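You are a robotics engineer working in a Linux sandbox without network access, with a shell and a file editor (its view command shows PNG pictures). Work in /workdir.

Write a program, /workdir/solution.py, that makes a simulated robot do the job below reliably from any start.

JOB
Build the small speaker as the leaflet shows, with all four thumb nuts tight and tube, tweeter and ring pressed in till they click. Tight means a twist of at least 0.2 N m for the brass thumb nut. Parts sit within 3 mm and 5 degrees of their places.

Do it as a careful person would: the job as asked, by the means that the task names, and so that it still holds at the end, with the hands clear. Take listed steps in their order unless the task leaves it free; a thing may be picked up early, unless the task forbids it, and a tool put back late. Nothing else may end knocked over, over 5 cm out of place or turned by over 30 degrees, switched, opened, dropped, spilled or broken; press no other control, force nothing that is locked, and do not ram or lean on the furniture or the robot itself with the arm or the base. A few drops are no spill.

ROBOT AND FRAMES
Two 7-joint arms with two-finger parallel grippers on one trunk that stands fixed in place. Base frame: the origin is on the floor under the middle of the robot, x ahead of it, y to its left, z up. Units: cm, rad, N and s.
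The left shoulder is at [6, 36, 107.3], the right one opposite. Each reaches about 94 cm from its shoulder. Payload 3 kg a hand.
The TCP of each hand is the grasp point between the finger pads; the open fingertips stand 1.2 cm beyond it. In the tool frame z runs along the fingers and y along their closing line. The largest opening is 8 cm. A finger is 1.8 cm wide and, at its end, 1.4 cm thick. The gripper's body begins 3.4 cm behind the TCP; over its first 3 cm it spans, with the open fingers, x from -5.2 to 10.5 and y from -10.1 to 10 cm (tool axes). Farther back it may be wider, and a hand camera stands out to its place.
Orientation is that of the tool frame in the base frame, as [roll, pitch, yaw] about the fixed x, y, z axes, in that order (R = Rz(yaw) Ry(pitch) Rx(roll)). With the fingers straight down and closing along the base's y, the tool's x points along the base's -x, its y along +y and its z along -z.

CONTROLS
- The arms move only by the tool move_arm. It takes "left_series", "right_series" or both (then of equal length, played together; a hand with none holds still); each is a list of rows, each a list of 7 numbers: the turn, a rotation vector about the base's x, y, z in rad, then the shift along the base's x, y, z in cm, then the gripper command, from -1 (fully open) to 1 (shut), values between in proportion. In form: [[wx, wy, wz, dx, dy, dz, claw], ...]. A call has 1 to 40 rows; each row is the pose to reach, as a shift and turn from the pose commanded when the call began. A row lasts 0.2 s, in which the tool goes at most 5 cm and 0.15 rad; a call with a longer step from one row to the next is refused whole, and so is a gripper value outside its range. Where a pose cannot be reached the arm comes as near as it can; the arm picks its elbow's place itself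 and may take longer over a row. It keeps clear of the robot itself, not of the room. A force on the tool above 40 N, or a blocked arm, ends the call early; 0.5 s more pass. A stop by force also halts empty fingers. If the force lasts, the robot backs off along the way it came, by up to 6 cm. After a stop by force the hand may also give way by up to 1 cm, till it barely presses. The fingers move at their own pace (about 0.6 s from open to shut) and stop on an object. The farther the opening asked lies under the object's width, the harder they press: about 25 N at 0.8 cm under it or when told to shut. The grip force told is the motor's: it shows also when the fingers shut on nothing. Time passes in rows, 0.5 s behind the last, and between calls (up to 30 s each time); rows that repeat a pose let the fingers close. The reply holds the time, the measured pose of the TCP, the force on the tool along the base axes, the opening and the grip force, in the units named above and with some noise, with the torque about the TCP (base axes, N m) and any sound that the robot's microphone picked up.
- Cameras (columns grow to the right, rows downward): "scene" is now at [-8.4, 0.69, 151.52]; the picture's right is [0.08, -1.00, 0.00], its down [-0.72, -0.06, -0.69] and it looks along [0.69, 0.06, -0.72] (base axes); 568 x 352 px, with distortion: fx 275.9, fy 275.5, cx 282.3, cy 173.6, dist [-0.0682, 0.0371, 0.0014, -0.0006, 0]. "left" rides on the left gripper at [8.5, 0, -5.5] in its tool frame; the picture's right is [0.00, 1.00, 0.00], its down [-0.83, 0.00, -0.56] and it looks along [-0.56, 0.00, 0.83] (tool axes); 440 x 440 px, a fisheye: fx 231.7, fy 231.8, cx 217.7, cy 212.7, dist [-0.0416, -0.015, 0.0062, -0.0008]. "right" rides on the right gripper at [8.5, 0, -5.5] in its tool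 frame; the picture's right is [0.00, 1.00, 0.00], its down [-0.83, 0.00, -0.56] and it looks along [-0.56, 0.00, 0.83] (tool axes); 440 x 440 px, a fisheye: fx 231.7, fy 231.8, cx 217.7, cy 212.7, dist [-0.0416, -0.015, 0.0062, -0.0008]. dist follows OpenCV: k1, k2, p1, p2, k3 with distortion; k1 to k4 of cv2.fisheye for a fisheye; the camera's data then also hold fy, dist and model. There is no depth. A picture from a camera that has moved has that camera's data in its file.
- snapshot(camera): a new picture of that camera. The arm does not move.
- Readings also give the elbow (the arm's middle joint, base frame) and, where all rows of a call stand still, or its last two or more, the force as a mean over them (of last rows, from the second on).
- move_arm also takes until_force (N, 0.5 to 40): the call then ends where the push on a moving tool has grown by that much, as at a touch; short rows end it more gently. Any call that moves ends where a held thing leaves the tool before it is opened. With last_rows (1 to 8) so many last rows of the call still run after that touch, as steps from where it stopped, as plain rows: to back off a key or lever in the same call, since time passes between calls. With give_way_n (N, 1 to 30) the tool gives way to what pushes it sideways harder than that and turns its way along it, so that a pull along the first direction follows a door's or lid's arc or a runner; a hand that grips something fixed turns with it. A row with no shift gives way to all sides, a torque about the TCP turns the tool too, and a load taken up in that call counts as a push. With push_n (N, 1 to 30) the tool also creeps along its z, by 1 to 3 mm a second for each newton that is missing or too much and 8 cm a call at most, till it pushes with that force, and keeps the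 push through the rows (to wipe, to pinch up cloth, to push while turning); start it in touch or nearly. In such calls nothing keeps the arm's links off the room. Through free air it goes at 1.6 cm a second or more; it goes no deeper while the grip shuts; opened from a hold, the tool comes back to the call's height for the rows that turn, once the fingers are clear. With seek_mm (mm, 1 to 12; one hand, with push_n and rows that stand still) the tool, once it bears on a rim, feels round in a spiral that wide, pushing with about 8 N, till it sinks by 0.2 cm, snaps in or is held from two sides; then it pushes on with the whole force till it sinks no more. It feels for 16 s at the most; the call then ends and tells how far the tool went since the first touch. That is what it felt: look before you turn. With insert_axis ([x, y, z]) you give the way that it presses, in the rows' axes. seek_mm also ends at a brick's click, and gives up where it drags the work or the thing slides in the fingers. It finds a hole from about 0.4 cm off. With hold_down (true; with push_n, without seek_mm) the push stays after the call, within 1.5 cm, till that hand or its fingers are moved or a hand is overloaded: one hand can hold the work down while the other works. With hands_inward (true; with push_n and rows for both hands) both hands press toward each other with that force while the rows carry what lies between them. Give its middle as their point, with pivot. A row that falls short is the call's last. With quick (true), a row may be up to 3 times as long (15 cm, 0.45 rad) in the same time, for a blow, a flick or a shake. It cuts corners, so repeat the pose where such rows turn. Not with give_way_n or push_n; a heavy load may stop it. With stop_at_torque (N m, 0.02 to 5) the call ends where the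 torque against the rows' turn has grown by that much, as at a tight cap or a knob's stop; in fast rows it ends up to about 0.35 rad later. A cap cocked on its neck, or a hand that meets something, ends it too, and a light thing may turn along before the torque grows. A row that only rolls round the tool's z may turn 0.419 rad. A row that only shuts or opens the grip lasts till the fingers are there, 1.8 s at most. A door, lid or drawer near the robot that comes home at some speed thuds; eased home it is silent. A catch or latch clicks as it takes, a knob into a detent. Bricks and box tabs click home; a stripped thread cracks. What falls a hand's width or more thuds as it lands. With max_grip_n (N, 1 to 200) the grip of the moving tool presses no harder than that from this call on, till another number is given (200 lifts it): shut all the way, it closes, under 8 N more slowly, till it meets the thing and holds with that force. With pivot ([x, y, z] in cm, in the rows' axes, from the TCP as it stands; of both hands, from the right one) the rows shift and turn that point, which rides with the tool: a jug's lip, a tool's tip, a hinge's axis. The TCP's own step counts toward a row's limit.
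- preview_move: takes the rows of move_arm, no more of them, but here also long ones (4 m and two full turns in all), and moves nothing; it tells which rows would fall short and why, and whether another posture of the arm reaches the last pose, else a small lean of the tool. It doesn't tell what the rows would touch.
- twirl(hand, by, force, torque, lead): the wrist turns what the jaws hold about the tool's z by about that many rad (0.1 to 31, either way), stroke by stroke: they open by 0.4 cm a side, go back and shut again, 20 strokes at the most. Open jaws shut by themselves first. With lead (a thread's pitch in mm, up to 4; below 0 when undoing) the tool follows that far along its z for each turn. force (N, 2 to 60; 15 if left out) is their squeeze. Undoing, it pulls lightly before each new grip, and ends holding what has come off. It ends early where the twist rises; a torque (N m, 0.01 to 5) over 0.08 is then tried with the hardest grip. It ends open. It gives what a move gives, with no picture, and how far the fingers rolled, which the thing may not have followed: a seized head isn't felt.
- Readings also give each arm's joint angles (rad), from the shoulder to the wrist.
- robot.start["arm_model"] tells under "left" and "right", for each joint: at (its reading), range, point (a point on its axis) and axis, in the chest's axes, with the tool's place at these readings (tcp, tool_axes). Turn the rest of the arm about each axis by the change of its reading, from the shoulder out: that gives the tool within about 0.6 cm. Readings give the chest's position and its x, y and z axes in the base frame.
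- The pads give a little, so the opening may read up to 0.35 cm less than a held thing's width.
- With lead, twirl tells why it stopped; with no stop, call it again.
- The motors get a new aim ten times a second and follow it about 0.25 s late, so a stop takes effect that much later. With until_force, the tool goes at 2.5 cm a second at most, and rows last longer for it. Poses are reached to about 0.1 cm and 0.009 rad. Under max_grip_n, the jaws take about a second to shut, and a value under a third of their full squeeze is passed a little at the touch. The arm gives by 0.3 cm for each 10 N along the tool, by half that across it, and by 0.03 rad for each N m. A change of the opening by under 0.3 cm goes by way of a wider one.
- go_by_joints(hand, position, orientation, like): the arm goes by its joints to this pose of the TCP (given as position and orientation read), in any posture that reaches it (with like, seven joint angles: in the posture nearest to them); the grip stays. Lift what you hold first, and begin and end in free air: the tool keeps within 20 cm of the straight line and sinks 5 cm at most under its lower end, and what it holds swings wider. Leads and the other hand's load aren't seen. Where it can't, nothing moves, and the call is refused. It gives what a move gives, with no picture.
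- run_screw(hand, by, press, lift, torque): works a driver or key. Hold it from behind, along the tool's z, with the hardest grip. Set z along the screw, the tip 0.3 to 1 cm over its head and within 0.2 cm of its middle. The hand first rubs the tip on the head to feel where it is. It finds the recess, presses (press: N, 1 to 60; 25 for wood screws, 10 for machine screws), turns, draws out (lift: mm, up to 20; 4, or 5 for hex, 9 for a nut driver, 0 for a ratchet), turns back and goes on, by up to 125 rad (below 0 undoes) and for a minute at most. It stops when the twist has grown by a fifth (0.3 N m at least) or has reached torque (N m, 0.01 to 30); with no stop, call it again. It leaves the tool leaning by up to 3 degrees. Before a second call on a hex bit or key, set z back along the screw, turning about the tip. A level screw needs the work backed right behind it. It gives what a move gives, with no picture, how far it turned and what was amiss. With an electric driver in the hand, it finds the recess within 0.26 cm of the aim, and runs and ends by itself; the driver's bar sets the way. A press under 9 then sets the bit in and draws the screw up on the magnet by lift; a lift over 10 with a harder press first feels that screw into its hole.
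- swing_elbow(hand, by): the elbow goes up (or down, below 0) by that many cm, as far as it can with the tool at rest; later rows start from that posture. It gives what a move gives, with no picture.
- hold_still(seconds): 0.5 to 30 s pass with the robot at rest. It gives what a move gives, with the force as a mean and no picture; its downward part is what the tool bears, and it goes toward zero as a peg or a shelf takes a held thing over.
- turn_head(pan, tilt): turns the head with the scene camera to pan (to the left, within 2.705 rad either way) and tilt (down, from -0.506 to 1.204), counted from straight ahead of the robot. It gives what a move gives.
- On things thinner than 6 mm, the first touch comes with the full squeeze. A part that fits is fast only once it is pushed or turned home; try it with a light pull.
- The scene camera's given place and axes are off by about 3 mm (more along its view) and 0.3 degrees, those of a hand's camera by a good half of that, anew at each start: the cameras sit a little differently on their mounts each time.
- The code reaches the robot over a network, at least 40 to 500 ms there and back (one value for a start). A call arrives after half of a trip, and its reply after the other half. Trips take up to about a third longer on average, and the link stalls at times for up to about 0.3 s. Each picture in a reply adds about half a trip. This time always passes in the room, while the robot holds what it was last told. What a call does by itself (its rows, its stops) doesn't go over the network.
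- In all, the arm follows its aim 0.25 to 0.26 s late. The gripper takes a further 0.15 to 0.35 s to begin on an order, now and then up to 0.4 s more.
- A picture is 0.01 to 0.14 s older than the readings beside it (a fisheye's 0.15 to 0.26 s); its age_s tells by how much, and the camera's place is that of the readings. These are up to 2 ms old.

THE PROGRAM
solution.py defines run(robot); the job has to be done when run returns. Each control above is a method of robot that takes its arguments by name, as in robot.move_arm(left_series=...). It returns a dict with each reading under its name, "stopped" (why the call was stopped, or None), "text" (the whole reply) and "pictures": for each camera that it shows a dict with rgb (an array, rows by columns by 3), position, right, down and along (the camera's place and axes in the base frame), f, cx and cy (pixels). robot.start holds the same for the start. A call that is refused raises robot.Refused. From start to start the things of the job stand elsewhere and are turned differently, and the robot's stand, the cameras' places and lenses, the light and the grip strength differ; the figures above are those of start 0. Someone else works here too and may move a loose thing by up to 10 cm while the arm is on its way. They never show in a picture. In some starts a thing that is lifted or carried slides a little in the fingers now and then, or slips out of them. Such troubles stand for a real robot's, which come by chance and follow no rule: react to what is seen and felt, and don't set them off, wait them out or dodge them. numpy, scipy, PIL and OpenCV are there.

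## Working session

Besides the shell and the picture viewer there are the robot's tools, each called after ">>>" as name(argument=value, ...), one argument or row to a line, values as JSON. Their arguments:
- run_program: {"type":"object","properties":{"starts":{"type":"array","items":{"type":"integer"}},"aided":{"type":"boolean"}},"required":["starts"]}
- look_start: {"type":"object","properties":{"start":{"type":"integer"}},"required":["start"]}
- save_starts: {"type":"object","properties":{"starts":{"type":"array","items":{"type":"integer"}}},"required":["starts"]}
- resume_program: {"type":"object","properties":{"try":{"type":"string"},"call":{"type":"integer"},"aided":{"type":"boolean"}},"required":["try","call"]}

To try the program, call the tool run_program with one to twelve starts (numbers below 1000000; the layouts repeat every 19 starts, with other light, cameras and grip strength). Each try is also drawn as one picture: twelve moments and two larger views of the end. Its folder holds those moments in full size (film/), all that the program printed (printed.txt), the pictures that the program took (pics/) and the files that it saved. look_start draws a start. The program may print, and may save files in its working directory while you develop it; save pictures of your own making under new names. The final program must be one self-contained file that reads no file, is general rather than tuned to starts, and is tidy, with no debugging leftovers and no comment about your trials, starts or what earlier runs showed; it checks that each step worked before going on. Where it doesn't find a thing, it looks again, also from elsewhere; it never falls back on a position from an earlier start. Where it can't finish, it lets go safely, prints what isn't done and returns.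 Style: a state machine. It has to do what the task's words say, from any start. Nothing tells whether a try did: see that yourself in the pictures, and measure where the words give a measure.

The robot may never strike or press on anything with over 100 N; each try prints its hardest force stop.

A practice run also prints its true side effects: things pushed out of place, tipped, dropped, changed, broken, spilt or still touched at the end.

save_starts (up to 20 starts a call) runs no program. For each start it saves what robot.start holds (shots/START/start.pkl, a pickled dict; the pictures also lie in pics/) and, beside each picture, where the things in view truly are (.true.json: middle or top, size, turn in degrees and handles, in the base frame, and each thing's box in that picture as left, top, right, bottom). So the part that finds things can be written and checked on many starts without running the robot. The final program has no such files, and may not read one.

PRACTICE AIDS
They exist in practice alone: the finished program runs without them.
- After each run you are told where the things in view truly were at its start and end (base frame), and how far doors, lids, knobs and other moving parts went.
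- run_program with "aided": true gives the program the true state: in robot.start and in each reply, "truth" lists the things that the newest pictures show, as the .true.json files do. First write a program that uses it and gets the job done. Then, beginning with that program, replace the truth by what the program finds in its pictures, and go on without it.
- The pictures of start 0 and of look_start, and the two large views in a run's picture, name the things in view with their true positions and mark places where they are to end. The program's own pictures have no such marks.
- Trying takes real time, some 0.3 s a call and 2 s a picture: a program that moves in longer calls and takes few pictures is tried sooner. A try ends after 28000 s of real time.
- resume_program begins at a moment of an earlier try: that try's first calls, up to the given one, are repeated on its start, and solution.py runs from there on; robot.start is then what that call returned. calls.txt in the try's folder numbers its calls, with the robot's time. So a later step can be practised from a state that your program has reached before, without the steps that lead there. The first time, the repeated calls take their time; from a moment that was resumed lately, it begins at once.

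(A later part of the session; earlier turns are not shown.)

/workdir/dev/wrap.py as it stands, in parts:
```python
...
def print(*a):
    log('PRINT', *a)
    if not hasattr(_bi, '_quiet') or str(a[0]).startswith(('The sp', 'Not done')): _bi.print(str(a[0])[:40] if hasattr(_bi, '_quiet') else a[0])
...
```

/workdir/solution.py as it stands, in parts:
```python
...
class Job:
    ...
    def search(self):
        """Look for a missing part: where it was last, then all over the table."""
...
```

```bash
cd /workdir; sed -n 331,610p dev/src/80_job.py
```

```text
        miss = arm.pose.local(grasp.pose.p)
        if norm(miss) > 0.4 or arm.pose.angle_to(grasp.pose) > 0.05:
            raise Trouble(f"the fingers did not get around the {part.kind.name}")
        arm.grip(0)
        if not (0.8 if grasp.rough else grasp.width - 0.45) < arm.gap < grasp.width + 0.25:
            raise Trouble(f"the fingers did not shut on the {part.kind.name} as planned")
        arm.take(part, grasp.held.shifted(miss * [1, 0, 1]))
        self.tries = 0
        arm.move(arm.pose.shifted(UP * 2), pace=0.8)
        return self.carry if grasp.direct else self.hand_over if grasp.inverted else self.set_down

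    def hand_over(self):
        """Turn a part that lay upside down, by passing it to the other hand."""
        giver, part = self.arm, self.arm.load
        taker = next(arm for arm in self.arms if arm is not giver)
        self.travel(tool_pose(MEETING, 0, -EX * giver.sign * QUARTER), rest=2)
        self.sight_load(giver.look())
        goal = receiving_pose(taker, giver)
        taker.opening = part.kind.width + 1.8
        try:
            if not (taker.move(goal.shifted(-7 * goal.axis)) or taker.feel(goal)):
                taker.grip(0)
            if abs(taker.gap - part.kind.width) > 0.45:
                raise Trouble(f"the other hand did not get hold of the {part.kind.name}")
            taker.take(part, taker.pose.inverse() @ giver.pose @ giver.held)
            self.arm, giver.load = taker, None
        finally:
            idle = giver if self.arm is taker else taker
            idle.grip(idle.gap + 1.2)
            idle.move(idle.pose.shifted(-7 * idle.pose.axis), pace=1)
            idle.move(idle.rest)
        return self.set_down

    def set_down(self):
        """Stand the load on a free spot, to be taken anew."""
        arm, part = self.arm, self.arm.load
        self.sight_load(arm.look())
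        goal = (self.planner.set_down_pose(arm, self.grasp.taker, self.waiting) or self.planner.set_down_pose(arm, arm, [])
                or self.grasp.pose)
        self.travel(goal.shifted(UP * 1.6))
        arm.feel(goal.shifted(-UP * 0.4), pace=0.3, force=3)
        self.let_go(1.5)
        if part.pose.tilt < 0.5:
            part.pose = part.pose.levelled().at_height(self.bench.mat.p[2])
        arm.move(arm.pose.shifted(UP - 2 * arm.pose.axis), pace=0.8)
        return self.choose

    # ---- states: fitting a part

    def carry(self):
        """Hold the part just above its place and line it up by sight; the baffle is first tipped to see past it."""
        arm, kind = self.arm, self.step.kind
        above = UP * (kind.entry + 0.9)
        if kind.solid is BAFFLE:
            self.travel(seat(arm, kind, self.place, arm.held).shifted(UP * 12).turned(-EY * 0.6), rest=2)
            if not self.sight_cabinet([arm.look()]):
                return self.find_cabinet
        for _ in range(3):
            self.travel(seat(arm, kind, self.place, arm.held).shifted(above), rest=2)
            view = arm.look()
            self.sight_load(view)
            if kind.solid is not BAFFLE and not self.sight_cabinet([view]):
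                return self.find_cabinet
            self.goal = seat(arm, kind, self.place, arm.held).shifted(arm.pose.p - view.tool.p)
            lean = norm(arm.lean_and_yaw(self.goal)[0])
            if kind.solid in (BOARD, NUT) and (lean > 0.05 or abs(arm.held.p[0]) > 0.4) or lean > 0.25:
                return self.set_down
            if norm(flat(self.goal.p - arm.pose.p)) < 0.7 and arm.pose.angle_to(self.goal) < 0.06:
                arm.move(self.goal.shifted(above - UP * 0.4), pace=0.5)
                return {PAD: self.lay_in, NUT: self.start_nut}.get(kind.solid, self.insert)
        raise Trouble("the part could not be lined up")

    def lower(self, goal, slack):
        """Lower the load by feel till it is within the slack of the goal, or clicks; True if it got there."""
        arm = self.arm
        sought = False
        for _ in range(6):
            before = arm.pose.p[2]
            arm.feel(goal.shifted(-UP * slack), pace=0.5 if before > goal.p[2] + 4.5 else 0.3)
            if arm.pose.p[2] < goal.p[2] + slack or self.readings["clicks"] > 0:
                return True
            if before - arm.pose.p[2] < 0.1:
                if sought:
                    return False
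                arm.move(arm.pose, rest=1, push_n=5, seek_mm=3)
                goal, sought = Pose(arm.pose.p, goal.R).at_height(goal.p[2]), True
        return False

    def lay_in(self):
        """The end wall leaves the fingers no room near the floor, so a pad is let go as low as they get."""
        goal = self.goal.at_height(self.bench.cabinet.p[2] + RIM - 0.4)
        self.arm.feel(goal)
        if self.arm.pose.p[2] > goal.p[2] + 0.6:
            raise Trouble("the pad caught on something")
        self.let_go(0.4)
        return self.check

    def nudge_pad(self):
        """Draw a pad over the cabinet's floor toward its place, under the fingertips."""
        self.use(self.nearest_arm(self.place.p))
        arm = self.arm
        arm.opening = 0.8
        path = self.planner.drag_path(arm, self.part, self.place)
        self.nudges += 1
        if not path or self.nudges > PATIENCE:
            raise Trouble("the pad cannot be drawn to its place")
        self.travel(path[0].shifted(UP * 0.7))
        arm.feel(path[0].shifted(-UP * 0.4), pace=0.15, force=1.5)
        if abs(arm.pose.p[2] - path[0].p[2]) > 0.35:
            raise Trouble("the fingertips missed the pad")
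        arm.move(*[pose.at_height(arm.aim.p[2] - 0.08) for pose in path], pace=0.15, push_n=2)
        arm.move(arm.pose.shifted(UP), pace=0.5)
        self.part.pose = path[-1] @ path[0].inverse() @ self.part.pose
        return self.check

    def insert(self):
        solid = self.step.kind.solid
        if not (self.lower(self.goal.shifted(UP * 0.6), 0.15) if solid is RING else self.lower(self.goal, 0.4)):
            raise Trouble("the part does not go down into its place")
        self.let_go(0.8)
        return self.press if solid in CLICKING else self.check

    def touch_home(self, step, force):
        """Press a clicking part with the fingertips; a tweeter under its ring is held by the flange instead."""
        arm, kind = self.arm, step.kind
        covered = kind.solid is TWEETER and self.step.kind.solid is RING
        top, arm.opening = {TUBE: (4.47, 2.2), TWEETER: (2.45, 3.0), RING: (1.28, 3.2)}[kind.solid]
        if covered:
            top, arm.opening = 1.85, 5.6
        goal = tool_pose(self.bench.cabinet(step.place.p + UP * (top + 1.2)), self.bench.cabinet.yaw)
        self.travel(goal.shifted(UP * 3.6))
        if covered:
            arm.feel(goal)
            arm.grip(0, max_grip_n=10)
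            if self.readings["clicks"] < 1:
                arm.feel(goal.shifted(-UP * 0.4), pace=0.1, force=force)
            arm.grip(5.6, max_grip_n=200)
        else:
            arm.feel(goal.shifted(UP * 0.8))
            arm.feel(goal.shifted(-UP * (0.3 + 0.05 * force)), pace=0.15, force=force)
        arm.move(arm.pose.shifted(UP * 3.5), pace=1)

    def press(self):
        """Press the part in till it clicks; if a catch pops open meanwhile, press the parts before it again too."""
        steps = [step for step in self.bench.steps[::-1] if step.kind.solid in CLICKING and (step.done or step is self.step)]
        self.arm.move(self.arm.pose.shifted(UP * 2.5), pace=1)
        for force, step in itertools.product((4, 7, 12), steps):
            if self.readings["clicks"] > 0:
                break
            self.touch_home(step, force)
        if self.readings["clicks"] < 1:
            raise Trouble("no click was heard")
        return self.check

    def start_nut(self):
        """Set the nut on its stud, turn it into the thread under a light push, and try it with a pull."""
        arm = self.arm
        if not self.lower(self.goal.shifted(UP * (STUD_TOP - 0.35 - self.step.place.p[2])), 0.25):
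            raise Trouble("the nut does not find its stud")
        axis = Pose(arm.pose(arm.held.p))
        arm.move(*[axis @ standing([0, 0, 0], -a) @ axis.inverse() @ arm.pose for a in np.linspace(0, 2 * ROLL, 20)[1:]], push_n=4)
        self.goal = tool_pose(arm.pose(arm.held.p * [1, 1, 0]), arm.lean_and_yaw(arm.pose)[1])
        if not arm.feel(arm.pose.shifted(UP * 0.9), pace=0.1, force=8) or arm.pose.p[2] > self.goal.p[2] + 0.25:
            raise Trouble("the nut did not catch its thread")
        self.let_go(0.9)
        arm.move(self.goal)
        return self.spin_nut

    def reach_nut(self):
        """Put the open fingers around a nut that is on its thread already."""
        self.use(self.nearest_arm(self.goal.p))
        self.arm.opening = self.step.kind.width + 0.9
        self.travel(self.goal)
        return self.spin_nut

    def wind_back(self, yaw):
        """Open the fingers and turn them back around the nut, to this yaw from the wrist's middle."""
        arm = self.arm
        arm.opening = self.step.kind.width + 0.9
        shift = self.goal.p - arm.aim.p
        back = arm.lean_and_yaw(arm.aim)[1] - arm.middle_yaw(self.goal.p) - yaw
        arm.play([arm.row(), arm.row(shift=shift), *arm.roll_rows(back, shift=shift)], max_grip_n=200)

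    def spin_nut(self):
        """Run the nut down in long strokes, with a grip so light that it slips before the thread is strained."""
        arm, kind = self.arm, self.step.kind
        lowest = self.place(kind.grip.p)[2]
        for _ in range(11):
            self.goal = self.goal.at_height(max(lowest, self.goal.p[2] - THREAD_PITCH * ROLL / math.pi))
            self.wind_back(ROLL)
            arm.opening = 0
            stopped = arm.play([arm.row(), *arm.roll_rows(2 * ROLL)], max_grip_n=15, stop_at_torque=SEATED)["stopped"]
            if abs(arm.gap - kind.width) > 0.4:
                raise Trouble("the nut is not between the fingers")
            if stopped:
                return self.tighten
        raise Trouble("the nut does not come to bear")

    def tighten(self):
        """Turn the nut slowly, with the full grip, till it has stood up to the twist twice.

        The stop counts from the twist at the call's start. A weak grip may slip, so later strokes ask a little less."""
        arm = self.arm
        for twist in np.linspace(TIGHT + 0.08, TIGHT + 0.03, 4):
            self.wind_back(1.5)
            arm.grip(0)
            strokes = (arm.play(arm.roll_rows(1.25, step=0.07), stop_at_torque=max(0.1, twist - arm.twist)) for _ in range(2))
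            if all("torque" in str(reply["stopped"]) for reply in strokes):
                arm.grip(self.step.kind.width + 0.9)
                self.part.pose = self.place
                return self.check
        raise Trouble("the nut did not come tight")

    def check(self):
        """See that the part sits in its place."""
        bench, part, arm = self.bench, self.part, self.arm
        solid = part.kind.solid
        top = self.place(UP * solid.high[2])
        yaw = arm.lean_and_yaw(arm.pose)[1]
        arm.move(arm.pose.at_height(max(arm.pose.p[2] + 1, top[2] + 2.5, bench.cabinet.p[2] + RIM + 1.5)), pace=1.5)
        views = [self.look_from(vantage(arm, top, (yaw, 0), bench.terrain(), (7.5 if solid is PAD else 3, 0, 8)))]
        self.sight_cabinet(views)
        seen = sight(solid, self.place, views, bench.bodies(part), ON_GROUND)
        if seen.edges > 0.47 and seen.colour > 0.82 and (solid is PAD or self.step.misfit(bench.cabinet, seen.pose) < 1):
            part.pose = seen.pose
        else:
            views += self.look_at(top, (5, 0, 9), (0.9,))
            self.sight_cabinet(views)
            part.pose = part.pose if self.nudges else self.place
            if not self.sight_part(views):
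                raise Trouble("the part is not to be seen in its place")
        misfit = self.step.misfit(bench.cabinet, part.pose)
        if misfit > min(1, 0.65 + 0.1 * self.nudges) and self.next_in_place() == self.nudge_pad:
            return self.nudge_pad
        if misfit > 1:
            raise Trouble("the part does not sit in its place")
        self.step.done = True
        bench.parts.remove(part)
        self.begin_step()
        return self.choose

    # ---- states: trouble and the end

    def recover(self):
        """Get clear; then try again with the load, or begin the step anew."""
        arm = self.arm
        if not self.step:
            return self.find_bench
        if not arm.load and arm.opening < 1:
            arm.grip(arm.gap + 0.8, max_grip_n=200)
        if arm.load and arm.feel(arm.pose.shifted(UP * 1.5), force=7):
            self.let_go(0.8)
        arm.move(arm.pose.shifted(UP * 3), pace=1)
        self.tries += 1
        if arm.load:
            return self.carry if self.grasp.direct and self.tries < 3 else self.set_down
        return self.review_cabinet if self.troubles > 1 else self.choose

    def finish(self):
        if self.arm.load:
            self.set_down()
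        return self.withdraw if self.bench.mat else None

    def withdraw(self):
        """Let go of whatever is still held, as low as the hand gets, and take the hand clear."""
        if self.arm.load:
            with contextlib.suppress(Trouble):
                self.arm.feel(self.arm.pose.at_height(self.bench.mat.p[2]), force=3)
        self.let_go(0.8)
        self.park()


def run(robot):
    Job(robot).run()
```

```bash
cd /workdir; python - <<'E'
import ast,re,collections
s=open('solution.py').read()
t=ast.parse(s)
names=collections.Counter(re.findall(r'[A-Za-z_][A-Za-z_0-9]*',s))
defs=set()
for n in ast.walk(t):
    if isinstance(n,(ast.FunctionDef,ast.ClassDef)): defs.add(n.name)
    if isinstance(n,ast.Name) and isinstance(n.ctx,ast.Store): defs.add(n.id)
    if isinstance(n,ast.Attribute) and isinstance(n.ctx,ast.Store): defs.add(n.attr)
    if isinstance(n,ast.arg): defs.add(n.arg)
print([d for d in defs if names[d]<2])
print(max(len(l) for l in s.split('\n')), sum(len(l)>120 for l in s.split('\n')))
print([l for l in s.split('\n') if re.search(r'truth|open\(|pickle|import ',l)])
E
cp -r dev/src dev/src_032
```

```text
['possible', '__matmul__', '__call__', '__lt__']
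133 28
['import contextlib', 'import itertools', 'import math', 'import cv2', 'import numpy as np']
```

>>> run_program(
  starts=[300,301,302,303,304,305,306,307,308,309,310,311],
)

```text
start 300: the program ran to its end; ended at 1079 s after 530 calls; force stops 0; side effects: none; picture: runs/032_start300/film.png
truly, at the start (base frame, cm): open speaker cabinet middle [81.5, 7.3, 79.3], turned -90.0 degrees; crossover board middle [59.7, 46.0, 74.6], turned 15.0 degrees; speaker baffle middle [64.0, 7.3, 74.9], turned -90.0 degrees; damping pad middle [72.9, 49.0, 74.2], turned 178.0 degrees; fibre gasket middle [82.5, 39.8, 74.6], turned -90.0 degrees; small woofer middle [83.0, 28.8, 76.0], turned -87.0 degrees; damping pad middle [70.0, -14.2, 75.0], turned -86.0 degrees; fibre gasket middle [82.5, -25.2, 74.6], turned -90.0 degrees; small woofer middle [83.0, -14.2, 76.0], turned -93.0 degrees; brass thumb nut middle [73.4, 39.1, 74.5], turned -162.0 degrees; brass thumb nut middle [65.6, 31.1, 74.5], turned 83.0 degrees; brass thumb nut middle [55.7, -18.3, 74.1], turned -38.0 degrees; brass thumb nut middle [67.1, -20.6, 74.5], turned -121.0 degrees; dome tweeter middle [65.5, -35.5, 74.8], turned 48.0 degrees; waveguide ring middle [70.2, -26.8, 74.4], turned 155.0 degrees; bass tube middle [70.7, 30.1, 76.0], turned 63.0 degrees
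truly, at the end (base frame, cm): open speaker cabinet middle [76.6, -5.2, 79.3], turned -88.0 degrees; speaker baffle middle [76.5, -5.1, 82.2], turned -88.0 degrees; fibre gasket middle [76.3, 3.3, 82.8], turned -88.0 degrees; small woofer middle [76.3, 3.3, 81.8], turned -88.0 degrees; fibre gasket middle [76.8, -13.6, 82.8], turned -88.0 degrees; small woofer middle [76.9, -13.7, 81.8], turned -88.0 degrees; brass thumb nut middle [72.2, 3.1, 84.6], turned -114.0 degrees; brass thumb nut middle [80.4, 3.4, 84.6], turned 131.0 degrees; brass thumb nut middle [81.0, -13.6, 84.6], turned 179.0 degrees; brass thumb nut middle [72.8, -13.8, 84.6], turned 51.0 degrees; dome tweeter middle [78.9, -5.0, 83.0], turned 44.0 degrees; waveguide ring middle [78.9, -5.0, 84.3], turned 108.0 degrees; bass tube middle [73.6, -5.2, 81.4], turned 94.0 degrees
The speaker is built.

start 301: the program ran to its end; ended at 1098 s after 496 calls; force stops 0; side effects: none; picture: runs/032_start301/film.png
truly, at the start (base frame, cm): open speaker cabinet middle [76.2, 5.5, 79.3], turned -91.0 degrees; crossover board middle [66.4, 41.5, 74.7], turned 156.0 degrees; speaker baffle middle [58.7, 5.7, 74.9], turned -91.0 degrees; damping pad middle [64.9, 27.1, 75.0], turned -95.0 degrees; fibre gasket middle [77.5, 38.0, 74.6], turned -91.0 degrees; small woofer middle [77.9, 27.0, 76.0], turned -88.0 degrees; damping pad middle [64.5, -15.9, 75.0], turned -87.0 degrees; fibre gasket middle [76.9, -27.0, 74.6], turned -91.0 degrees; small woofer middle [77.5, -16.0, 76.0], turned -94.0 degrees; brass thumb nut middle [55.2, 33.9, 74.5], turned 39.0 degrees; brass thumb nut middle [59.4, -29.9, 74.5], turned 77.0 degrees; brass thumb nut middle [54.5, -26.2, 74.5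], turned 146.0 degrees; dome tweeter middle [64.7, -24.8, 75.6], turned -179.0 degrees; waveguide ring middle [52.5, -33.2, 74.2], turned -111.0 degrees; bass tube middle [58.7, 41.6, 76.0], turned 135.0 degrees; grey work board middle [69.2, 5.6, 73.7], turned -91.0 degrees
truly, at the end (base frame, cm): open speaker cabinet middle [71.2, 4.5, 79.3], turned -92.0 degrees; speaker baffle middle [71.1, 4.6, 82.2], turned -92.0 degrees; fibre gasket middle [71.4, 13.1, 82.8], turned -92.0 degrees; small woofer middle [71.4, 13.1, 81.8], turned -92.0 degrees; fibre gasket middle [70.9, -3.9, 82.8], turned -92.0 degrees; small woofer middle [70.9, -3.9, 81.8], turned 88.0 degrees; brass thumb nut middle [75.6, 12.9, 84.6], turned 150.0 degrees; brass thumb nut middle [67.4, 13.2, 84.6], turned 90.0 degrees; brass thumb nut middle [66.9, -3.8, 84.6], turned -100.0 degrees; brass thumb nut middle [75.1, -4.1, 84.6], turned -75.0 degrees; dome tweeter middle [73.5, 4.6, 83.0], turned -175.0 degrees; waveguide ring middle [73.5, 4.6, 84.3], turned -39.0 degrees; bass tube middle [68.2, 4.7, 81.4], turned 121.0 degrees
truly, parts that move: cooler speed button slides from 0 (shut) to 1 (open) mm: -0 at the start, -0 to -0 on the way, -0 at the end
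right woofer: the fingers did not get around the woofer
The speaker is built.

start 302: the program ran to its end; ended at 1044 s after 500 calls; force stops 0; side effects: none; picture: runs/032_start302/film.png
truly, at the start (base frame, cm): open speaker cabinet middle [76.5, -12.7, 79.3], turned -90.0 degrees; crossover board middle [81.6, 28.6, 74.4], turned 144.0 degrees; speaker baffle middle [59.0, -12.7, 74.9], turned -90.0 degrees; damping pad middle [61.6, 30.2, 74.2], turned 8.0 degrees; fibre gasket middle [77.5, 19.8, 74.6], turned -90.0 degrees; small woofer middle [78.0, 8.8, 76.0], turned -87.0 degrees; damping pad middle [66.7, -37.7, 75.0], turned -116.0 degrees; fibre gasket middle [77.5, -45.2, 74.6], turned -90.0 degrees; small woofer middle [81.2, -38.0, 76.0], turned 92.0 degrees; brass thumb nut middle [57.3, 17.7, 74.5], turned 102.0 degrees; brass thumb nut middle [52.8, 10.5, 74.5], turned -37.0 degrees; brass thumb nut middle [61.2, -55.0, 73.7], turned -4.0 degrees; brass thumb nut middle [70.8, -53.9, 73.7], turned 55.0 degrees; dome tweeter middle [55.0, -32.5, 75.6], turned -168.0 degrees; waveguide ring middle [57.6, -44.3, 74.4], turned 35.0 degrees; bass tube middle [73.5, 29.9, 75.2], turned -107.0 degrees
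truly, at the end (base frame, cm): open speaker cabinet middle [71.4, -12.1, 79.3], turned -91.0 degrees; speaker baffle middle [71.4, -12.1, 82.2], turned -91.0 degrees; fibre gasket middle [71.7, -3.7, 82.8], turned -91.0 degrees; small woofer middle [71.7, -3.7, 81.8], turned -91.0 degrees; fibre gasket middle [71.2, -20.6, 82.8], turned -91.0 degrees; small woofer middle [71.3, -20.6, 81.8], turned 89.0 degrees; brass thumb nut middle [75.7, -3.7, 84.6], turned -104.0 degrees; brass thumb nut middle [67.5, -3.5, 84.6], turned 23.0 degrees; brass thumb nut middle [67.2, -20.5, 84.6], turned -117.0 degrees; brass thumb nut middle [75.4, -20.7, 84.6], turned -62.0 degrees; dome tweeter middle [73.8, -12.2, 83.0], turned -159.0 degrees; waveguide ring middle [73.8, -12.2, 84.3], turned 43.0 degrees; bass tube middle [68.5, -12.0, 81.4], turned -107.0 degrees
left front nut: the nut is not where it was
The speaker is built.

start 303: the program ran to its end; ended at 1056 s after 481 calls; force stops 0; side effects: none; picture: runs/032_start303/film.png
truly, at the start (base frame, cm): open speaker cabinet middle [76.5, -2.7, 79.3], turned -90.0 degrees; crossover board middle [66.7, 28.3, 74.7], turned -141.0 degrees; speaker baffle middle [59.0, -2.7, 74.9], turned -90.0 degrees; damping pad middle [62.7, 17.7, 75.0], turned -6.0 degrees; fibre gasket middle [77.5, 29.8, 74.6], turned -90.0 degrees; small woofer middle [76.1, 18.4, 76.0], turned 97.0 degrees; damping pad middle [64.2, -43.4, 74.7], turned 68.0 degrees; fibre gasket middle [77.5, -35.2, 74.6], turned -90.0 degrees; small woofer middle [82.9, -26.1, 76.0], turned -113.0 degrees; brass thumb nut middle [53.3, 18.6, 74.5], turned 153.0 degrees; brass thumb nut middle [56.0, 23.0, 74.5], turned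 180.0 degrees; brass thumb nut middle [53.2, -24.2, 74.5], turned -157.0 degrees; brass thumb nut middle [52.7, -44.6, 73.7], turned -152.0 degrees; dome tweeter middle [60.5, -31.1, 75.6], turned -89.0 degrees; waveguide ring middle [60.1, -23.3, 74.4], turned -107.0 degrees; bass tube middle [55.4, 33.6, 76.0], turned -65.0 degrees
truly, at the end (base frame, cm): open speaker cabinet middle [70.9, -6.6, 79.3], turned -89.0 degrees; crossover board middle [70.9, -6.7, 76.3], turned -89.0 degrees; speaker baffle middle [70.8, -6.7, 82.2], turned -89.0 degrees; fibre gasket middle [70.7, 1.9, 82.8], turned -89.0 degrees; small woofer middle [70.7, 1.8, 81.8], turned 91.0 degrees; fibre gasket middle [71.0, -15.2, 82.8], turned -89.0 degrees; small woofer middle [71.0, -15.1, 81.8], turned -89.0 degrees; brass thumb nut middle [74.9, 2.0, 84.6], turned -167.0 degrees; brass thumb nut middle [66.7, 1.8, 84.6], turned 168.0 degrees; brass thumb nut middle [75.2, -15.0, 84.6], turned 16.0 degrees; brass thumb nut middle [67.0, -15.2, 84.6], turned 64.0 degrees; dome tweeter middle [73.2, -6.7, 83.0], turned -117.0 degrees; waveguide ring middle [73.2, -6.7, 84.3], turned -101.0 degrees; bass tube middle [67.9, -6.8, 81.4], turned -73.0 degrees
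The speaker is built.

start 304: the program ran to its end; ended at 1022 s after 499 calls; force stops 0; side effects: none; picture: runs/032_start304/film.png
truly, at the start (base frame, cm): open speaker cabinet middle [76.5, 7.3, 79.3], turned -90.0 degrees; crossover board middle [66.1, 37.7, 74.7], turned 79.0 degrees; speaker baffle middle [59.0, 7.3, 74.9], turned -90.0 degrees; damping pad middle [73.0, 48.5, 74.7], turned -139.0 degrees; fibre gasket middle [77.5, 39.8, 74.6], turned -90.0 degrees; small woofer middle [78.0, 28.8, 76.0], turned -87.0 degrees; damping pad middle [64.1, -17.7, 75.0], turned -7.0 degrees; fibre gasket middle [77.5, -25.2, 74.6], turned -90.0 degrees; small woofer middle [78.0, -14.2, 76.0], turned -93.0 degrees; brass thumb nut middle [64.9, 27.2, 74.5], turned -178.0 degrees; brass thumb nut middle [56.0, 27.2, 74.5], turned 44.0 degrees; brass thumb nut middle [67.8, -32.1, 73.7], turned 35.0 degrees; brass thumb nut middle [50.5, -12.2, 73.9], turned 152.0 degrees; dome tweeter middle [58.0, -33.8, 74.8], turned -24.0 degrees; waveguide ring middle [74.6, -32.0, 74.2], turned 2.0 degrees; bass tube middle [87.1, 35.3, 76.0], turned -168.0 degrees
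truly, at the end (base frame, cm): open speaker cabinet middle [71.7, 1.8, 79.3], turned -89.0 degrees; crossover board middle [71.7, 1.8, 76.3], turned 91.0 degrees; speaker baffle middle [71.6, 1.9, 82.2], turned -89.0 degrees; fibre gasket middle [71.4, 10.4, 82.8], turned -89.0 degrees; small woofer middle [71.4, 10.4, 81.8], turned -89.0 degrees; fibre gasket middle [71.8, -6.6, 82.8], turned -89.0 degrees; small woofer middle [71.8, -6.6, 81.8], turned -89.0 degrees; brass thumb nut middle [75.6, 10.4, 84.6], turned -112.0 degrees; brass thumb nut middle [67.4, 10.2, 84.6], turned 97.0 degrees; brass thumb nut middle [67.8, -6.8, 84.6], turned 125.0 degrees; brass thumb nut middle [76.0, -6.6, 84.6], turned -170.0 degrees; dome tweeter middle [74.0, 1.9, 83.0], turned -17.0 degrees; waveguide ring middle [74.0, 1.9, 84.3], turned 77.0 degrees; bass tube middle [68.7, 1.8, 81.4], turned -174.0 degrees
board: the board slipped out of the fingers
The speaker is built.

start 305: the program ran to its end; ended at 1457 s after 689 calls; force stops 0; side effects: none; picture: runs/032_start305/film.png
truly, at the start (base frame, cm): open speaker cabinet middle [81.5, -7.7, 79.3], turned -90.0 degrees; crossover board middle [59.9, 33.4, 74.4], turned -29.0 degrees; speaker baffle middle [64.0, -7.7, 74.9], turned -90.0 degrees; damping pad middle [72.2, 23.6, 75.0], turned -90.0 degrees; fibre gasket middle [82.5, 24.8, 74.6], turned -90.0 degrees; small woofer middle [86.5, 14.7, 76.0], turned -106.0 degrees; damping pad middle [71.7, -29.1, 75.0], turned -139.0 degrees; fibre gasket middle [82.5, -40.2, 74.6], turned -90.0 degrees; small woofer middle [86.5, -30.5, 76.0], turned 75.0 degrees; brass thumb nut middle [54.9, -0.6, 73.7], turned -7.0 degrees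; brass thumb nut middle [74.1, 31.7, 74.2], turned 6.0 degrees; brass thumb nut middle [74.0, -50.3, 73.7], turned 54.0 degrees; brass thumb nut middle [58.2, -44.5, 74.5], turned 67.0 degrees; dome tweeter middle [61.1, -51.0, 74.8], turned -14.0 degrees; waveguide ring middle [72.8, -39.3, 74.4], turned -91.0 degrees; bass tube middle [86.0, 34.2, 75.2], turned -87.0 degrees
truly, at the end (base frame, cm): open speaker cabinet middle [76.9, -13.7, 79.3], turned -86.0 degrees; speaker baffle middle [76.9, -13.8, 82.2], turned -86.0 degrees; fibre gasket middle [76.3, -5.3, 82.8], turned -86.0 degrees; small woofer middle [76.3, -5.3, 81.8], turned -86.0 degrees; small woofer middle [77.5, -22.2, 81.8], turned 94.0 degrees; brass thumb nut middle [80.4, -4.9, 84.6], turned 169.0 degrees; brass thumb nut middle [72.2, -5.5, 84.6], turned 13.0 degrees; brass thumb nut middle [73.4, -22.4, 84.6], turned -70.0 degrees; brass thumb nut middle [81.6, -21.9, 84.6], turned -102.0 degrees; dome tweeter middle [79.3, -13.6, 83.0], turned -12.0 degrees; waveguide ring middle [79.3, -13.6, 84.3], turned -132.0 degrees; bass tube middle [74.0, -14.0, 81.4], turned -119.0 degrees
truly, parts that move: cooler speed button slides from 0 (shut) to 1 (open) mm: -0 at the start, -0 to -0 on the way, -0 at the end; seventh cooler louvre turns from 0 (shut) to 35 (open) degrees: 0 at the start, 0 to 0 on the way, 0 at the end
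left front nut: the nut slipped out of the fingers
left front nut: the nut slipped out of the fingers
left front nut: the nut slipped out of the fingers
The speaker is built.

start 306: the program ran to its end; ended at 1226 s after 610 calls; force stops 0; side effects: none; picture: runs/032_start306/film.png
truly, at the start (base frame, cm): open speaker cabinet middle [81.5, 7.3, 79.3], turned -90.0 degrees; crossover board middle [58.9, 46.6, 74.5], turned 121.0 degrees; speaker baffle middle [64.0, 7.3, 74.9], turned -90.0 degrees; damping pad middle [71.4, 32.3, 75.0], turned 179.0 degrees; fibre gasket middle [82.5, 39.8, 74.6], turned -90.0 degrees; small woofer middle [83.0, 28.8, 76.0], turned -87.0 degrees; damping pad middle [72.9, -12.5, 75.0], turned -72.0 degrees; fibre gasket middle [82.5, -25.2, 74.6], turned -90.0 degrees; small woofer middle [83.0, -14.2, 76.0], turned -93.0 degrees; brass thumb nut middle [60.4, 39.5, 74.5], turned 133.0 degrees; brass thumb nut middle [69.5, 25.4, 74.5], turned 150.0 degrees; brass thumb nut middle [55.1, -30.7, 73.7], turned -101.0 degrees; brass thumb nut middle [60.7, -34.8, 73.7], turned 28.0 degrees; dome tweeter middle [69.5, -34.6, 74.8], turned 103.0 degrees; waveguide ring middle [70.8, -24.6, 74.4], turned -46.0 degrees; bass tube middle [68.9, 48.7, 75.2], turned 139.0 degrees
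truly, at the end (base frame, cm): open speaker cabinet middle [77.8, -8.3, 79.3], turned -84.0 degrees; speaker baffle middle [77.9, -8.3, 82.2], turned -84.0 degrees; fibre gasket middle [76.9, 0.1, 82.8], turned -84.0 degrees; small woofer middle [77.0, 0.1, 81.8], turned -84.0 degrees; fibre gasket middle [78.7, -16.8, 82.8], turned -84.0 degrees; small woofer middle [78.8, -16.8, 81.8], turned -84.0 degrees; brass thumb nut middle [72.9, -0.2, 84.6], turned 99.0 degrees; brass thumb nut middle [81.0, 0.6, 84.6], turned 112.0 degrees; brass thumb nut middle [82.8, -16.3, 84.6], turned 59.0 degrees; brass thumb nut middle [74.7, -17.2, 84.6], turned 147.0 degrees; dome tweeter middle [80.3, -8.1, 83.0], turned 117.0 degrees; waveguide ring middle [80.3, -8.1, 84.3], turned -135.0 degrees; bass tube middle [75.0, -8.6, 81.4], turned 136.0 degrees
The speaker is built.

start 307: the program ran to its end; ended at 1040 s after 507 calls; force stops 0; side effects: none; picture: runs/032_start307/film.png
truly, at the start (base frame, cm): open speaker cabinet middle [81.5, 2.3, 79.3], turned -90.0 degrees; crossover board middle [86.8, 43.6, 73.9], turned -6.0 degrees; speaker baffle middle [64.0, 2.3, 74.9], turned -90.0 degrees; damping pad middle [72.1, 31.1, 75.0], turned 141.0 degrees; fibre gasket middle [82.5, 34.8, 74.6], turned -90.0 degrees; small woofer middle [73.7, 22.8, 76.0], turned 94.0 degrees; damping pad middle [67.8, -19.3, 75.0], turned 109.0 degrees; fibre gasket middle [82.5, -30.2, 74.6], turned -90.0 degrees; small woofer middle [84.1, -22.1, 76.0], turned 82.0 degrees; brass thumb nut middle [56.8, 21.3, 74.5], turned -1.0 degrees; brass thumb nut middle [58.9, 43.8, 73.7], turned 109.0 degrees; brass thumb nut middle [55.7, -22.3, 74.1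], turned -14.0 degrees; brass thumb nut middle [56.7, -31.1, 74.5], turned -76.0 degrees; dome tweeter middle [68.8, -35.6, 75.6], turned -3.0 degrees; waveguide ring middle [83.1, -38.0, 73.6], turned -19.0 degrees; bass tube middle [58.4, 37.0, 76.0], turned -127.0 degrees
truly, at the end (base frame, cm): open speaker cabinet middle [76.0, -4.9, 79.3], turned -91.0 degrees; crossover board middle [76.0, -4.9, 76.3], turned -90.0 degrees; speaker baffle middle [75.9, -5.0, 82.2], turned -91.0 degrees; fibre gasket middle [76.0, 3.5, 82.8], turned -91.0 degrees; small woofer middle [76.0, 3.5, 81.8], turned 89.0 degrees; fibre gasket middle [75.8, -13.5, 82.8], turned -91.0 degrees; small woofer middle [75.8, -13.5, 81.8], turned 89.0 degrees; brass thumb nut middle [80.2, 3.6, 84.6], turned 63.0 degrees; brass thumb nut middle [72.0, 3.7, 84.6], turned 73.0 degrees; brass thumb nut middle [80.0, -13.4, 84.6], turned 140.0 degrees; brass thumb nut middle [71.8, -13.3, 84.6], turned 86.0 degrees; dome tweeter middle [78.3, -5.0, 83.0], turned 4.0 degrees; waveguide ring middle [78.3, -5.0, 84.3], turned -107.0 degrees; bass tube middle [73.0, -4.9, 81.4], turned -116.0 degrees
The speaker is built.

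start 308: the program ran to its end; ended at 1208 s after 568 calls; force stops 0; side effects: none; picture: runs/032_start308/film.png
truly, at the start (base frame, cm): open speaker cabinet middle [76.5, 2.3, 79.3], turned -90.0 degrees; crossover board middle [65.2, 42.9, 74.4], turned 159.0 degrees; speaker baffle middle [59.0, 2.3, 74.9], turned -90.0 degrees; damping pad middle [63.6, 30.4, 75.0], turned -29.0 degrees; fibre gasket middle [77.5, 34.8, 74.6], turned -90.0 degrees; small woofer middle [76.1, 25.1, 76.0], turned 95.0 degrees; damping pad middle [65.0, -19.2, 75.0], turned -86.0 degrees; fibre gasket middle [77.5, -30.2, 74.6], turned -90.0 degrees; small woofer middle [78.0, -19.2, 76.0], turned -93.0 degrees; brass thumb nut middle [50.0, 24.4, 73.7], turned 82.0 degrees; brass thumb nut middle [52.1, 44.5, 73.7], turned 7.0 degrees; brass thumb nut middle [50.1, -16.8, 74.2], turned 82.0 degrees; brass thumb nut middle [55.6, -39.8, 73.7], turned -51.0 degrees; dome tweeter middle [62.6, -27.0, 75.6], turned -107.0 degrees; waveguide ring middle [63.4, -36.5, 74.3], turned 18.0 degrees; bass tube middle [52.5, 35.0, 76.0], turned -78.0 degrees
truly, at the end (base frame, cm): open speaker cabinet middle [71.5, 4.1, 79.3], turned -93.0 degrees; speaker baffle middle [71.6, 4.2, 82.2], turned -93.0 degrees; fibre gasket middle [72.1, 12.7, 82.8], turned -93.0 degrees; small woofer middle [72.0, 12.7, 81.8], turned 87.0 degrees; fibre gasket middle [71.1, -4.3, 82.8], turned -93.0 degrees; small woofer middle [71.1, -4.3, 81.8], turned -93.0 degrees; brass thumb nut middle [76.1, 12.4, 84.6], turned -156.0 degrees; brass thumb nut middle [67.9, 12.8, 84.6], turned 82.0 degrees; brass thumb nut middle [75.1, -4.6, 84.6], turned 98.0 degrees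; brass thumb nut middle [66.9, -4.2, 84.6], turned -147.0 degrees; dome tweeter middle [74.0, 4.0, 83.0], turned -107.0 degrees; waveguide ring middle [74.0, 4.0, 84.3], turned 99.0 degrees; bass tube middle [68.7, 4.3, 81.4], turned -85.0 degrees
right woofer: the woofer slipped out of the fingers
left rear nut: the nut slipped out of the fingers
ring: the ring slipped out of the fingers
The speaker is built.

start 309: the program ran to its end; ended at 1217 s after 536 calls; force stops 0; side effects: none; picture: runs/032_start309/film.png
truly, at the start (base frame, cm): open speaker cabinet middle [80.6, -4.5, 79.3], turned -89.0 degrees; crossover board middle [63.6, 39.9, 73.9], turned -160.0 degrees; speaker baffle middle [63.1, -4.6, 74.9], turned -89.0 degrees; damping pad middle [69.4, 14.4, 75.0], turned 168.0 degrees; fibre gasket middle [81.3, 28.0, 74.6], turned -89.0 degrees; small woofer middle [81.9, 17.0, 76.0], turned -86.0 degrees; damping pad middle [72.0, -40.4, 75.0], turned -10.0 degrees; fibre gasket middle [81.9, -37.0, 74.6], turned -89.0 degrees; small woofer middle [79.8, -26.3, 76.0], turned -175.0 degrees; brass thumb nut middle [76.0, 34.5, 74.0], turned 30.0 degrees; brass thumb nut middle [55.9, 22.9, 74.5], turned 18.0 degrees; brass thumb nut middle [55.2, -37.2, 74.1], turned 84.0 degrees; brass thumb nut middle [73.6, -33.5, 74.5], turned -75.0 degrees; dome tweeter middle [57.6, -22.8, 75.6], turned -102.0 degrees; waveguide ring middle [66.5, -27.3, 74.4], turned -114.0 degrees; bass tube middle [81.9, 38.8, 74.6], turned -164.0 degrees
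truly, at the end (base frame, cm): open speaker cabinet middle [75.5, -3.9, 79.3], turned -91.0 degrees; crossover board middle [75.5, -4.0, 76.3], turned -91.0 degrees; speaker baffle middle [75.4, -4.0, 82.2], turned -91.0 degrees; fibre gasket middle [75.5, 4.6, 82.8], turned -90.0 degrees; small woofer middle [75.5, 4.5, 81.8], turned -91.0 degrees; fibre gasket middle [75.3, -12.5, 82.8], turned -91.0 degrees; small woofer middle [75.3, -12.5, 81.8], turned 89.0 degrees; brass thumb nut middle [71.5, 4.6, 84.6], turned 167.0 degrees; brass thumb nut middle [79.7, 4.5, 84.6], turned 87.0 degrees; brass thumb nut middle [71.3, -12.4, 84.6], turned -135.0 degrees; brass thumb nut middle [79.5, -12.5, 84.6], turned -4.0 degrees; dome tweeter middle [77.8, -4.1, 83.0], turned -104.0 degrees; waveguide ring middle [77.8, -4.1, 84.3], turned -145.0 degrees; bass tube middle [72.5, -4.0, 81.4], turned -93.0 degrees
The speaker is built.

start 310: the program ran to its end; ended at 1230 s after 578 calls; force stops 0; side effects: none; picture: runs/032_start310/film.png
truly, at the start (base frame, cm): open speaker cabinet middle [81.5, -2.7, 79.3], turned -90.0 degrees; crossover board middle [60.9, 30.8, 74.7], turned -74.0 degrees; speaker baffle middle [64.0, -2.7, 74.9], turned -90.0 degrees; damping pad middle [65.5, 18.3, 75.0], turned 104.0 degrees; fibre gasket middle [82.5, 29.8, 74.6], turned -90.0 degrees; small woofer middle [83.0, 18.8, 76.0], turned -87.0 degrees; damping pad middle [60.4, -36.5, 75.0], turned -100.0 degrees; fibre gasket middle [82.5, -35.2, 74.6], turned -90.0 degrees; small woofer middle [83.0, -24.2, 76.0], turned -93.0 degrees; brass thumb nut middle [55.7, 22.4, 74.1], turned 97.0 degrees; brass thumb nut middle [60.5, 40.6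, 73.7], turned -162.0 degrees; brass thumb nut middle [73.3, -23.4, 74.5], turned 89.0 degrees; brass thumb nut middle [60.2, -43.6, 73.7], turned 125.0 degrees; dome tweeter middle [86.8, -44.0, 74.8], turned -152.0 degrees; waveguide ring middle [69.4, -37.8, 74.4], turned 152.0 degrees; bass tube middle [81.9, 39.4, 75.2], turned -99.0 degrees
truly, at the end (base frame, cm): open speaker cabinet middle [76.4, -5.8, 79.3], turned -94.0 degrees; crossover board middle [76.5, -5.7, 76.3], turned -94.0 degrees; speaker baffle middle [76.3, -5.9, 82.2], turned -94.0 degrees; fibre gasket middle [76.9, 2.7, 82.8], turned -94.0 degrees; small woofer middle [76.9, 2.6, 81.8], turned -94.0 degrees; fibre gasket middle [75.8, -14.3, 82.8], turned -94.0 degrees; small woofer middle [75.8, -14.3, 81.8], turned -94.0 degrees; brass thumb nut middle [81.1, 2.4, 84.6], turned 156.0 degrees; brass thumb nut middle [72.9, 3.0, 84.6], turned -79.0 degrees; brass thumb nut middle [80.0, -14.5, 84.6], turned 137.0 degrees; brass thumb nut middle [71.8, -14.0, 84.6], turned 14.0 degrees; dome tweeter middle [78.7, -6.0, 83.0], turned 109.0 degrees; waveguide ring middle [78.7, -6.0, 84.3], turned 150.0 degrees; bass tube middle [73.4, -5.7, 81.4], turned -111.0 degrees
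board: the board is not where it was
The speaker is built.

start 311: the program ran to its end; ended at 1050 s after 469 calls; force stops 0; side effects: none; picture: runs/032_start311/film.png
truly, at the start (base frame, cm): open speaker cabinet middle [71.5, -2.7, 79.3], turned -90.0 degrees; crossover board middle [61.0, 39.2, 74.3], turned -130.0 degrees; speaker baffle middle [54.0, -2.7, 74.9], turned -90.0 degrees; damping pad middle [49.9, 17.0, 75.0], turned 70.0 degrees; fibre gasket middle [72.5, 29.8, 74.6], turned -90.0 degrees; small woofer middle [70.6, 21.2, 76.0], turned 108.0 degrees; damping pad middle [51.3, -23.7, 75.0], turned -5.0 degrees; fibre gasket middle [72.5, -35.2, 74.6], turned -90.0 degrees; small woofer middle [69.2, -23.9, 76.0], turned -56.0 degrees; brass thumb nut middle [54.4, 28.3, 74.5], turned 120.0 degrees; brass thumb nut middle [68.4, 38.5, 73.7], turned 31.0 degrees; brass thumb nut middle [45.1, -29.4, 73.7], turned -11.0 degrees; brass thumb nut middle [56.3, -38.5, 74.5], turned -108.0 degrees; dome tweeter middle [71.6, -44.2, 74.8], turned 19.0 degrees; waveguide ring middle [51.5, -44.8, 73.6], turned -132.0 degrees; bass tube middle [74.4, 39.4, 75.2], turned 176.0 degrees
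truly, at the end (base frame, cm): open speaker cabinet middle [66.4, 1.1, 79.3], turned -92.0 degrees; crossover board middle [66.4, 1.1, 76.3], turned -92.0 degrees; speaker baffle middle [66.3, 1.2, 82.2], turned -92.0 degrees; fibre gasket middle [66.8, 9.7, 82.8], turned -92.0 degrees; small woofer middle [66.7, 9.6, 81.8], turned 87.0 degrees; fibre gasket middle [65.9, -7.3, 82.8], turned -92.0 degrees; small woofer middle [66.0, -7.3, 81.8], turned -92.0 degrees; brass thumb nut middle [70.8, 9.4, 84.6], turned -175.0 degrees; brass thumb nut middle [62.6, 9.8, 84.6], turned 67.0 degrees; brass thumb nut middle [70.1, -7.6, 84.6], turned 174.0 degrees; brass thumb nut middle [61.9, -7.2, 84.6], turned 74.0 degrees; dome tweeter middle [68.7, 1.1, 83.0], turned 12.0 degrees; waveguide ring middle [68.7, 1.1, 84.3], turned -55.0 degrees; bass tube middle [63.4, 1.3, 81.4], turned 174.0 degrees
The speaker is built.
```

```bash
cd /workdir; ls runs/032_start300 runs/032_start300/film; cat dev/fin.py; python dev/fin.py 032; head -c 1500 runs/032_start300/calls.txt; grep -n possible solution.py
```

```text
runs/032_start300:
calls.txt
film
film.png
pics
printed.txt
solution.py

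runs/032_start300/film:
00_0s.png
01_39s.png
02_81s.png
03_127s.png
04_179s.png
05_255s.png
06_323s.png
07_456s.png
08_633s.png
09_787s.png
10_922s.png
11_1079s.png
"""last true offsets of all parts from their places"""
from rec import *
import glob,sys
for d in sorted(glob.glob('/workdir/runs/%s_*'%sys.argv[1])):
    last={}
    for pic,r in records(d).items():
        T=r['truth'] or []; c=[t for t in T if 'cabinet' in t['name']]
        if not c: continue
        for k,(s,done) in enumerate(zip(leaflet(),r['done'])):
            if not done: continue
            yaw=Pose(*r['cabinet']).yaw; yt=math.radians(c[0]['yaw']+90); yaw=np.clip(yaw,yt-0.009,yt+0.009)
            P=standing(np.array(c[0]['centre'])-[0,0,5.5],yaw)@s.place; m=P(s.kind.solid.middle)
            t=[t for t in T if s.kind.name in t['name'].split() and norm(t['centre']-m)<2]
            if t: last[k]=(s.kind.name,norm(t[0]['centre']-m),max(t[0]['tilt']%180,0 if s.kind.round else abs(wrap(t[0]['yaw']-c[0]['yaw'],180))))
    print(d[-7:],' '.join('%.2f/%d'%v[1:] for v in last.values() if v[0]=='pad'),'| others max %s %.2f/%d'%max((v for v in last.values() if v[0]!='pad'),key=lambda v:max(v[1]/.3,v[2]/5),default=('',0,0)))
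1 1.5 s move_arm
2 4.3 s move_arm
3 4.3 s snapshot
4 12.7 s move_arm
5 12.8 s snapshot
6 15.5 s move_arm
7 15.6 s snapshot
8 19.6 s move_arm
9 19.7 s snapshot
10 23.4 s move_arm
11 23.4 s snapshot
12 28.3 s move_arm
13 28.4 s snapshot
14 31.9 s move_arm
15 31.9 s snapshot
16 34.4 s move_arm
17 34.4 s snapshot
18 36.9 s move_arm
19 37.0 s snapshot
20 39.5 s move_arm
21 39.5 s snapshot
22 42.2 s move_arm
23 45.8 s move_arm
24 45.9 s snapshot
25 48.7 s move_arm
26 48.7 s snapshot
27 52.8 s move_arm
28 52.9 s snapshot
29 56.7 s move_arm
30 56.8 s snapshot
31 61.6 s move_arm
32 61.7 s snapshot
33 65.3 s move_arm
34 65.3 s snapshot
35 67.8 s move_arm
36 67.8 s snapshot
37 70.3 s move_arm
38 70.3 s snapshot
39 72.8 s move_arm
40 72.9 s snapshot
41 81.2 s move_arm
42 81.3 s snapshot
43 82.4 s move_arm
44 83.8 s move_arm
45 85.0 s move_arm
46 87.3 s move_arm
47 88.5 s move_arm
48 90.3 s move_arm
49 90.4 s snapshot
50 95.7 s move_arm
51 95.8 s snapshot
52 98.9 s move_arm
53 98.9 s snapshot
54 101.3 s move_arm
55 103.1 s move_arm
56 104.2 s move_arm
57 105.4 s move_arm
58 110.4 s move_arm
59 112.1 s move_arm
60 112.2 s snapshot
61 113.2 s move_arm
62 117.1 s move_arm
63 118.3 s move_arm
64 119.6 s move_arm
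65 121.1 s move_arm
66 121.9 s move_arm
67 122.0 s snapshot
68 126.9 s move_arm
69 127.0 s snapshot
70 129.9 s move_arm
71 129.9 s snapshot
72 132.2 s move_arm
73 133.9 s move_arm
74 135.8 s move_arm
75 137.0 s move_arm
76 140.8 s move_arm
77 142.8 s move_arm
78 142.8 s snapshot
79 14478:        self.possible = int(keep.sum())Traceback (most recent call last):
  File "/workdir/dev/fin.py", line 6, in <module>
    for pic,r in records(d).items():
                 ~~~~~~~^^^
  File "/workdir/dev/rec.py", line 5, in records
    with open(d+'/rec.pkl','rb') as f:
         ~~~~^^^^^^^^^^^^^^^^^^^
FileNotFoundError: [Errno 2] No such file or directory: '/workdir/runs/032_start300/rec.pkl'
```

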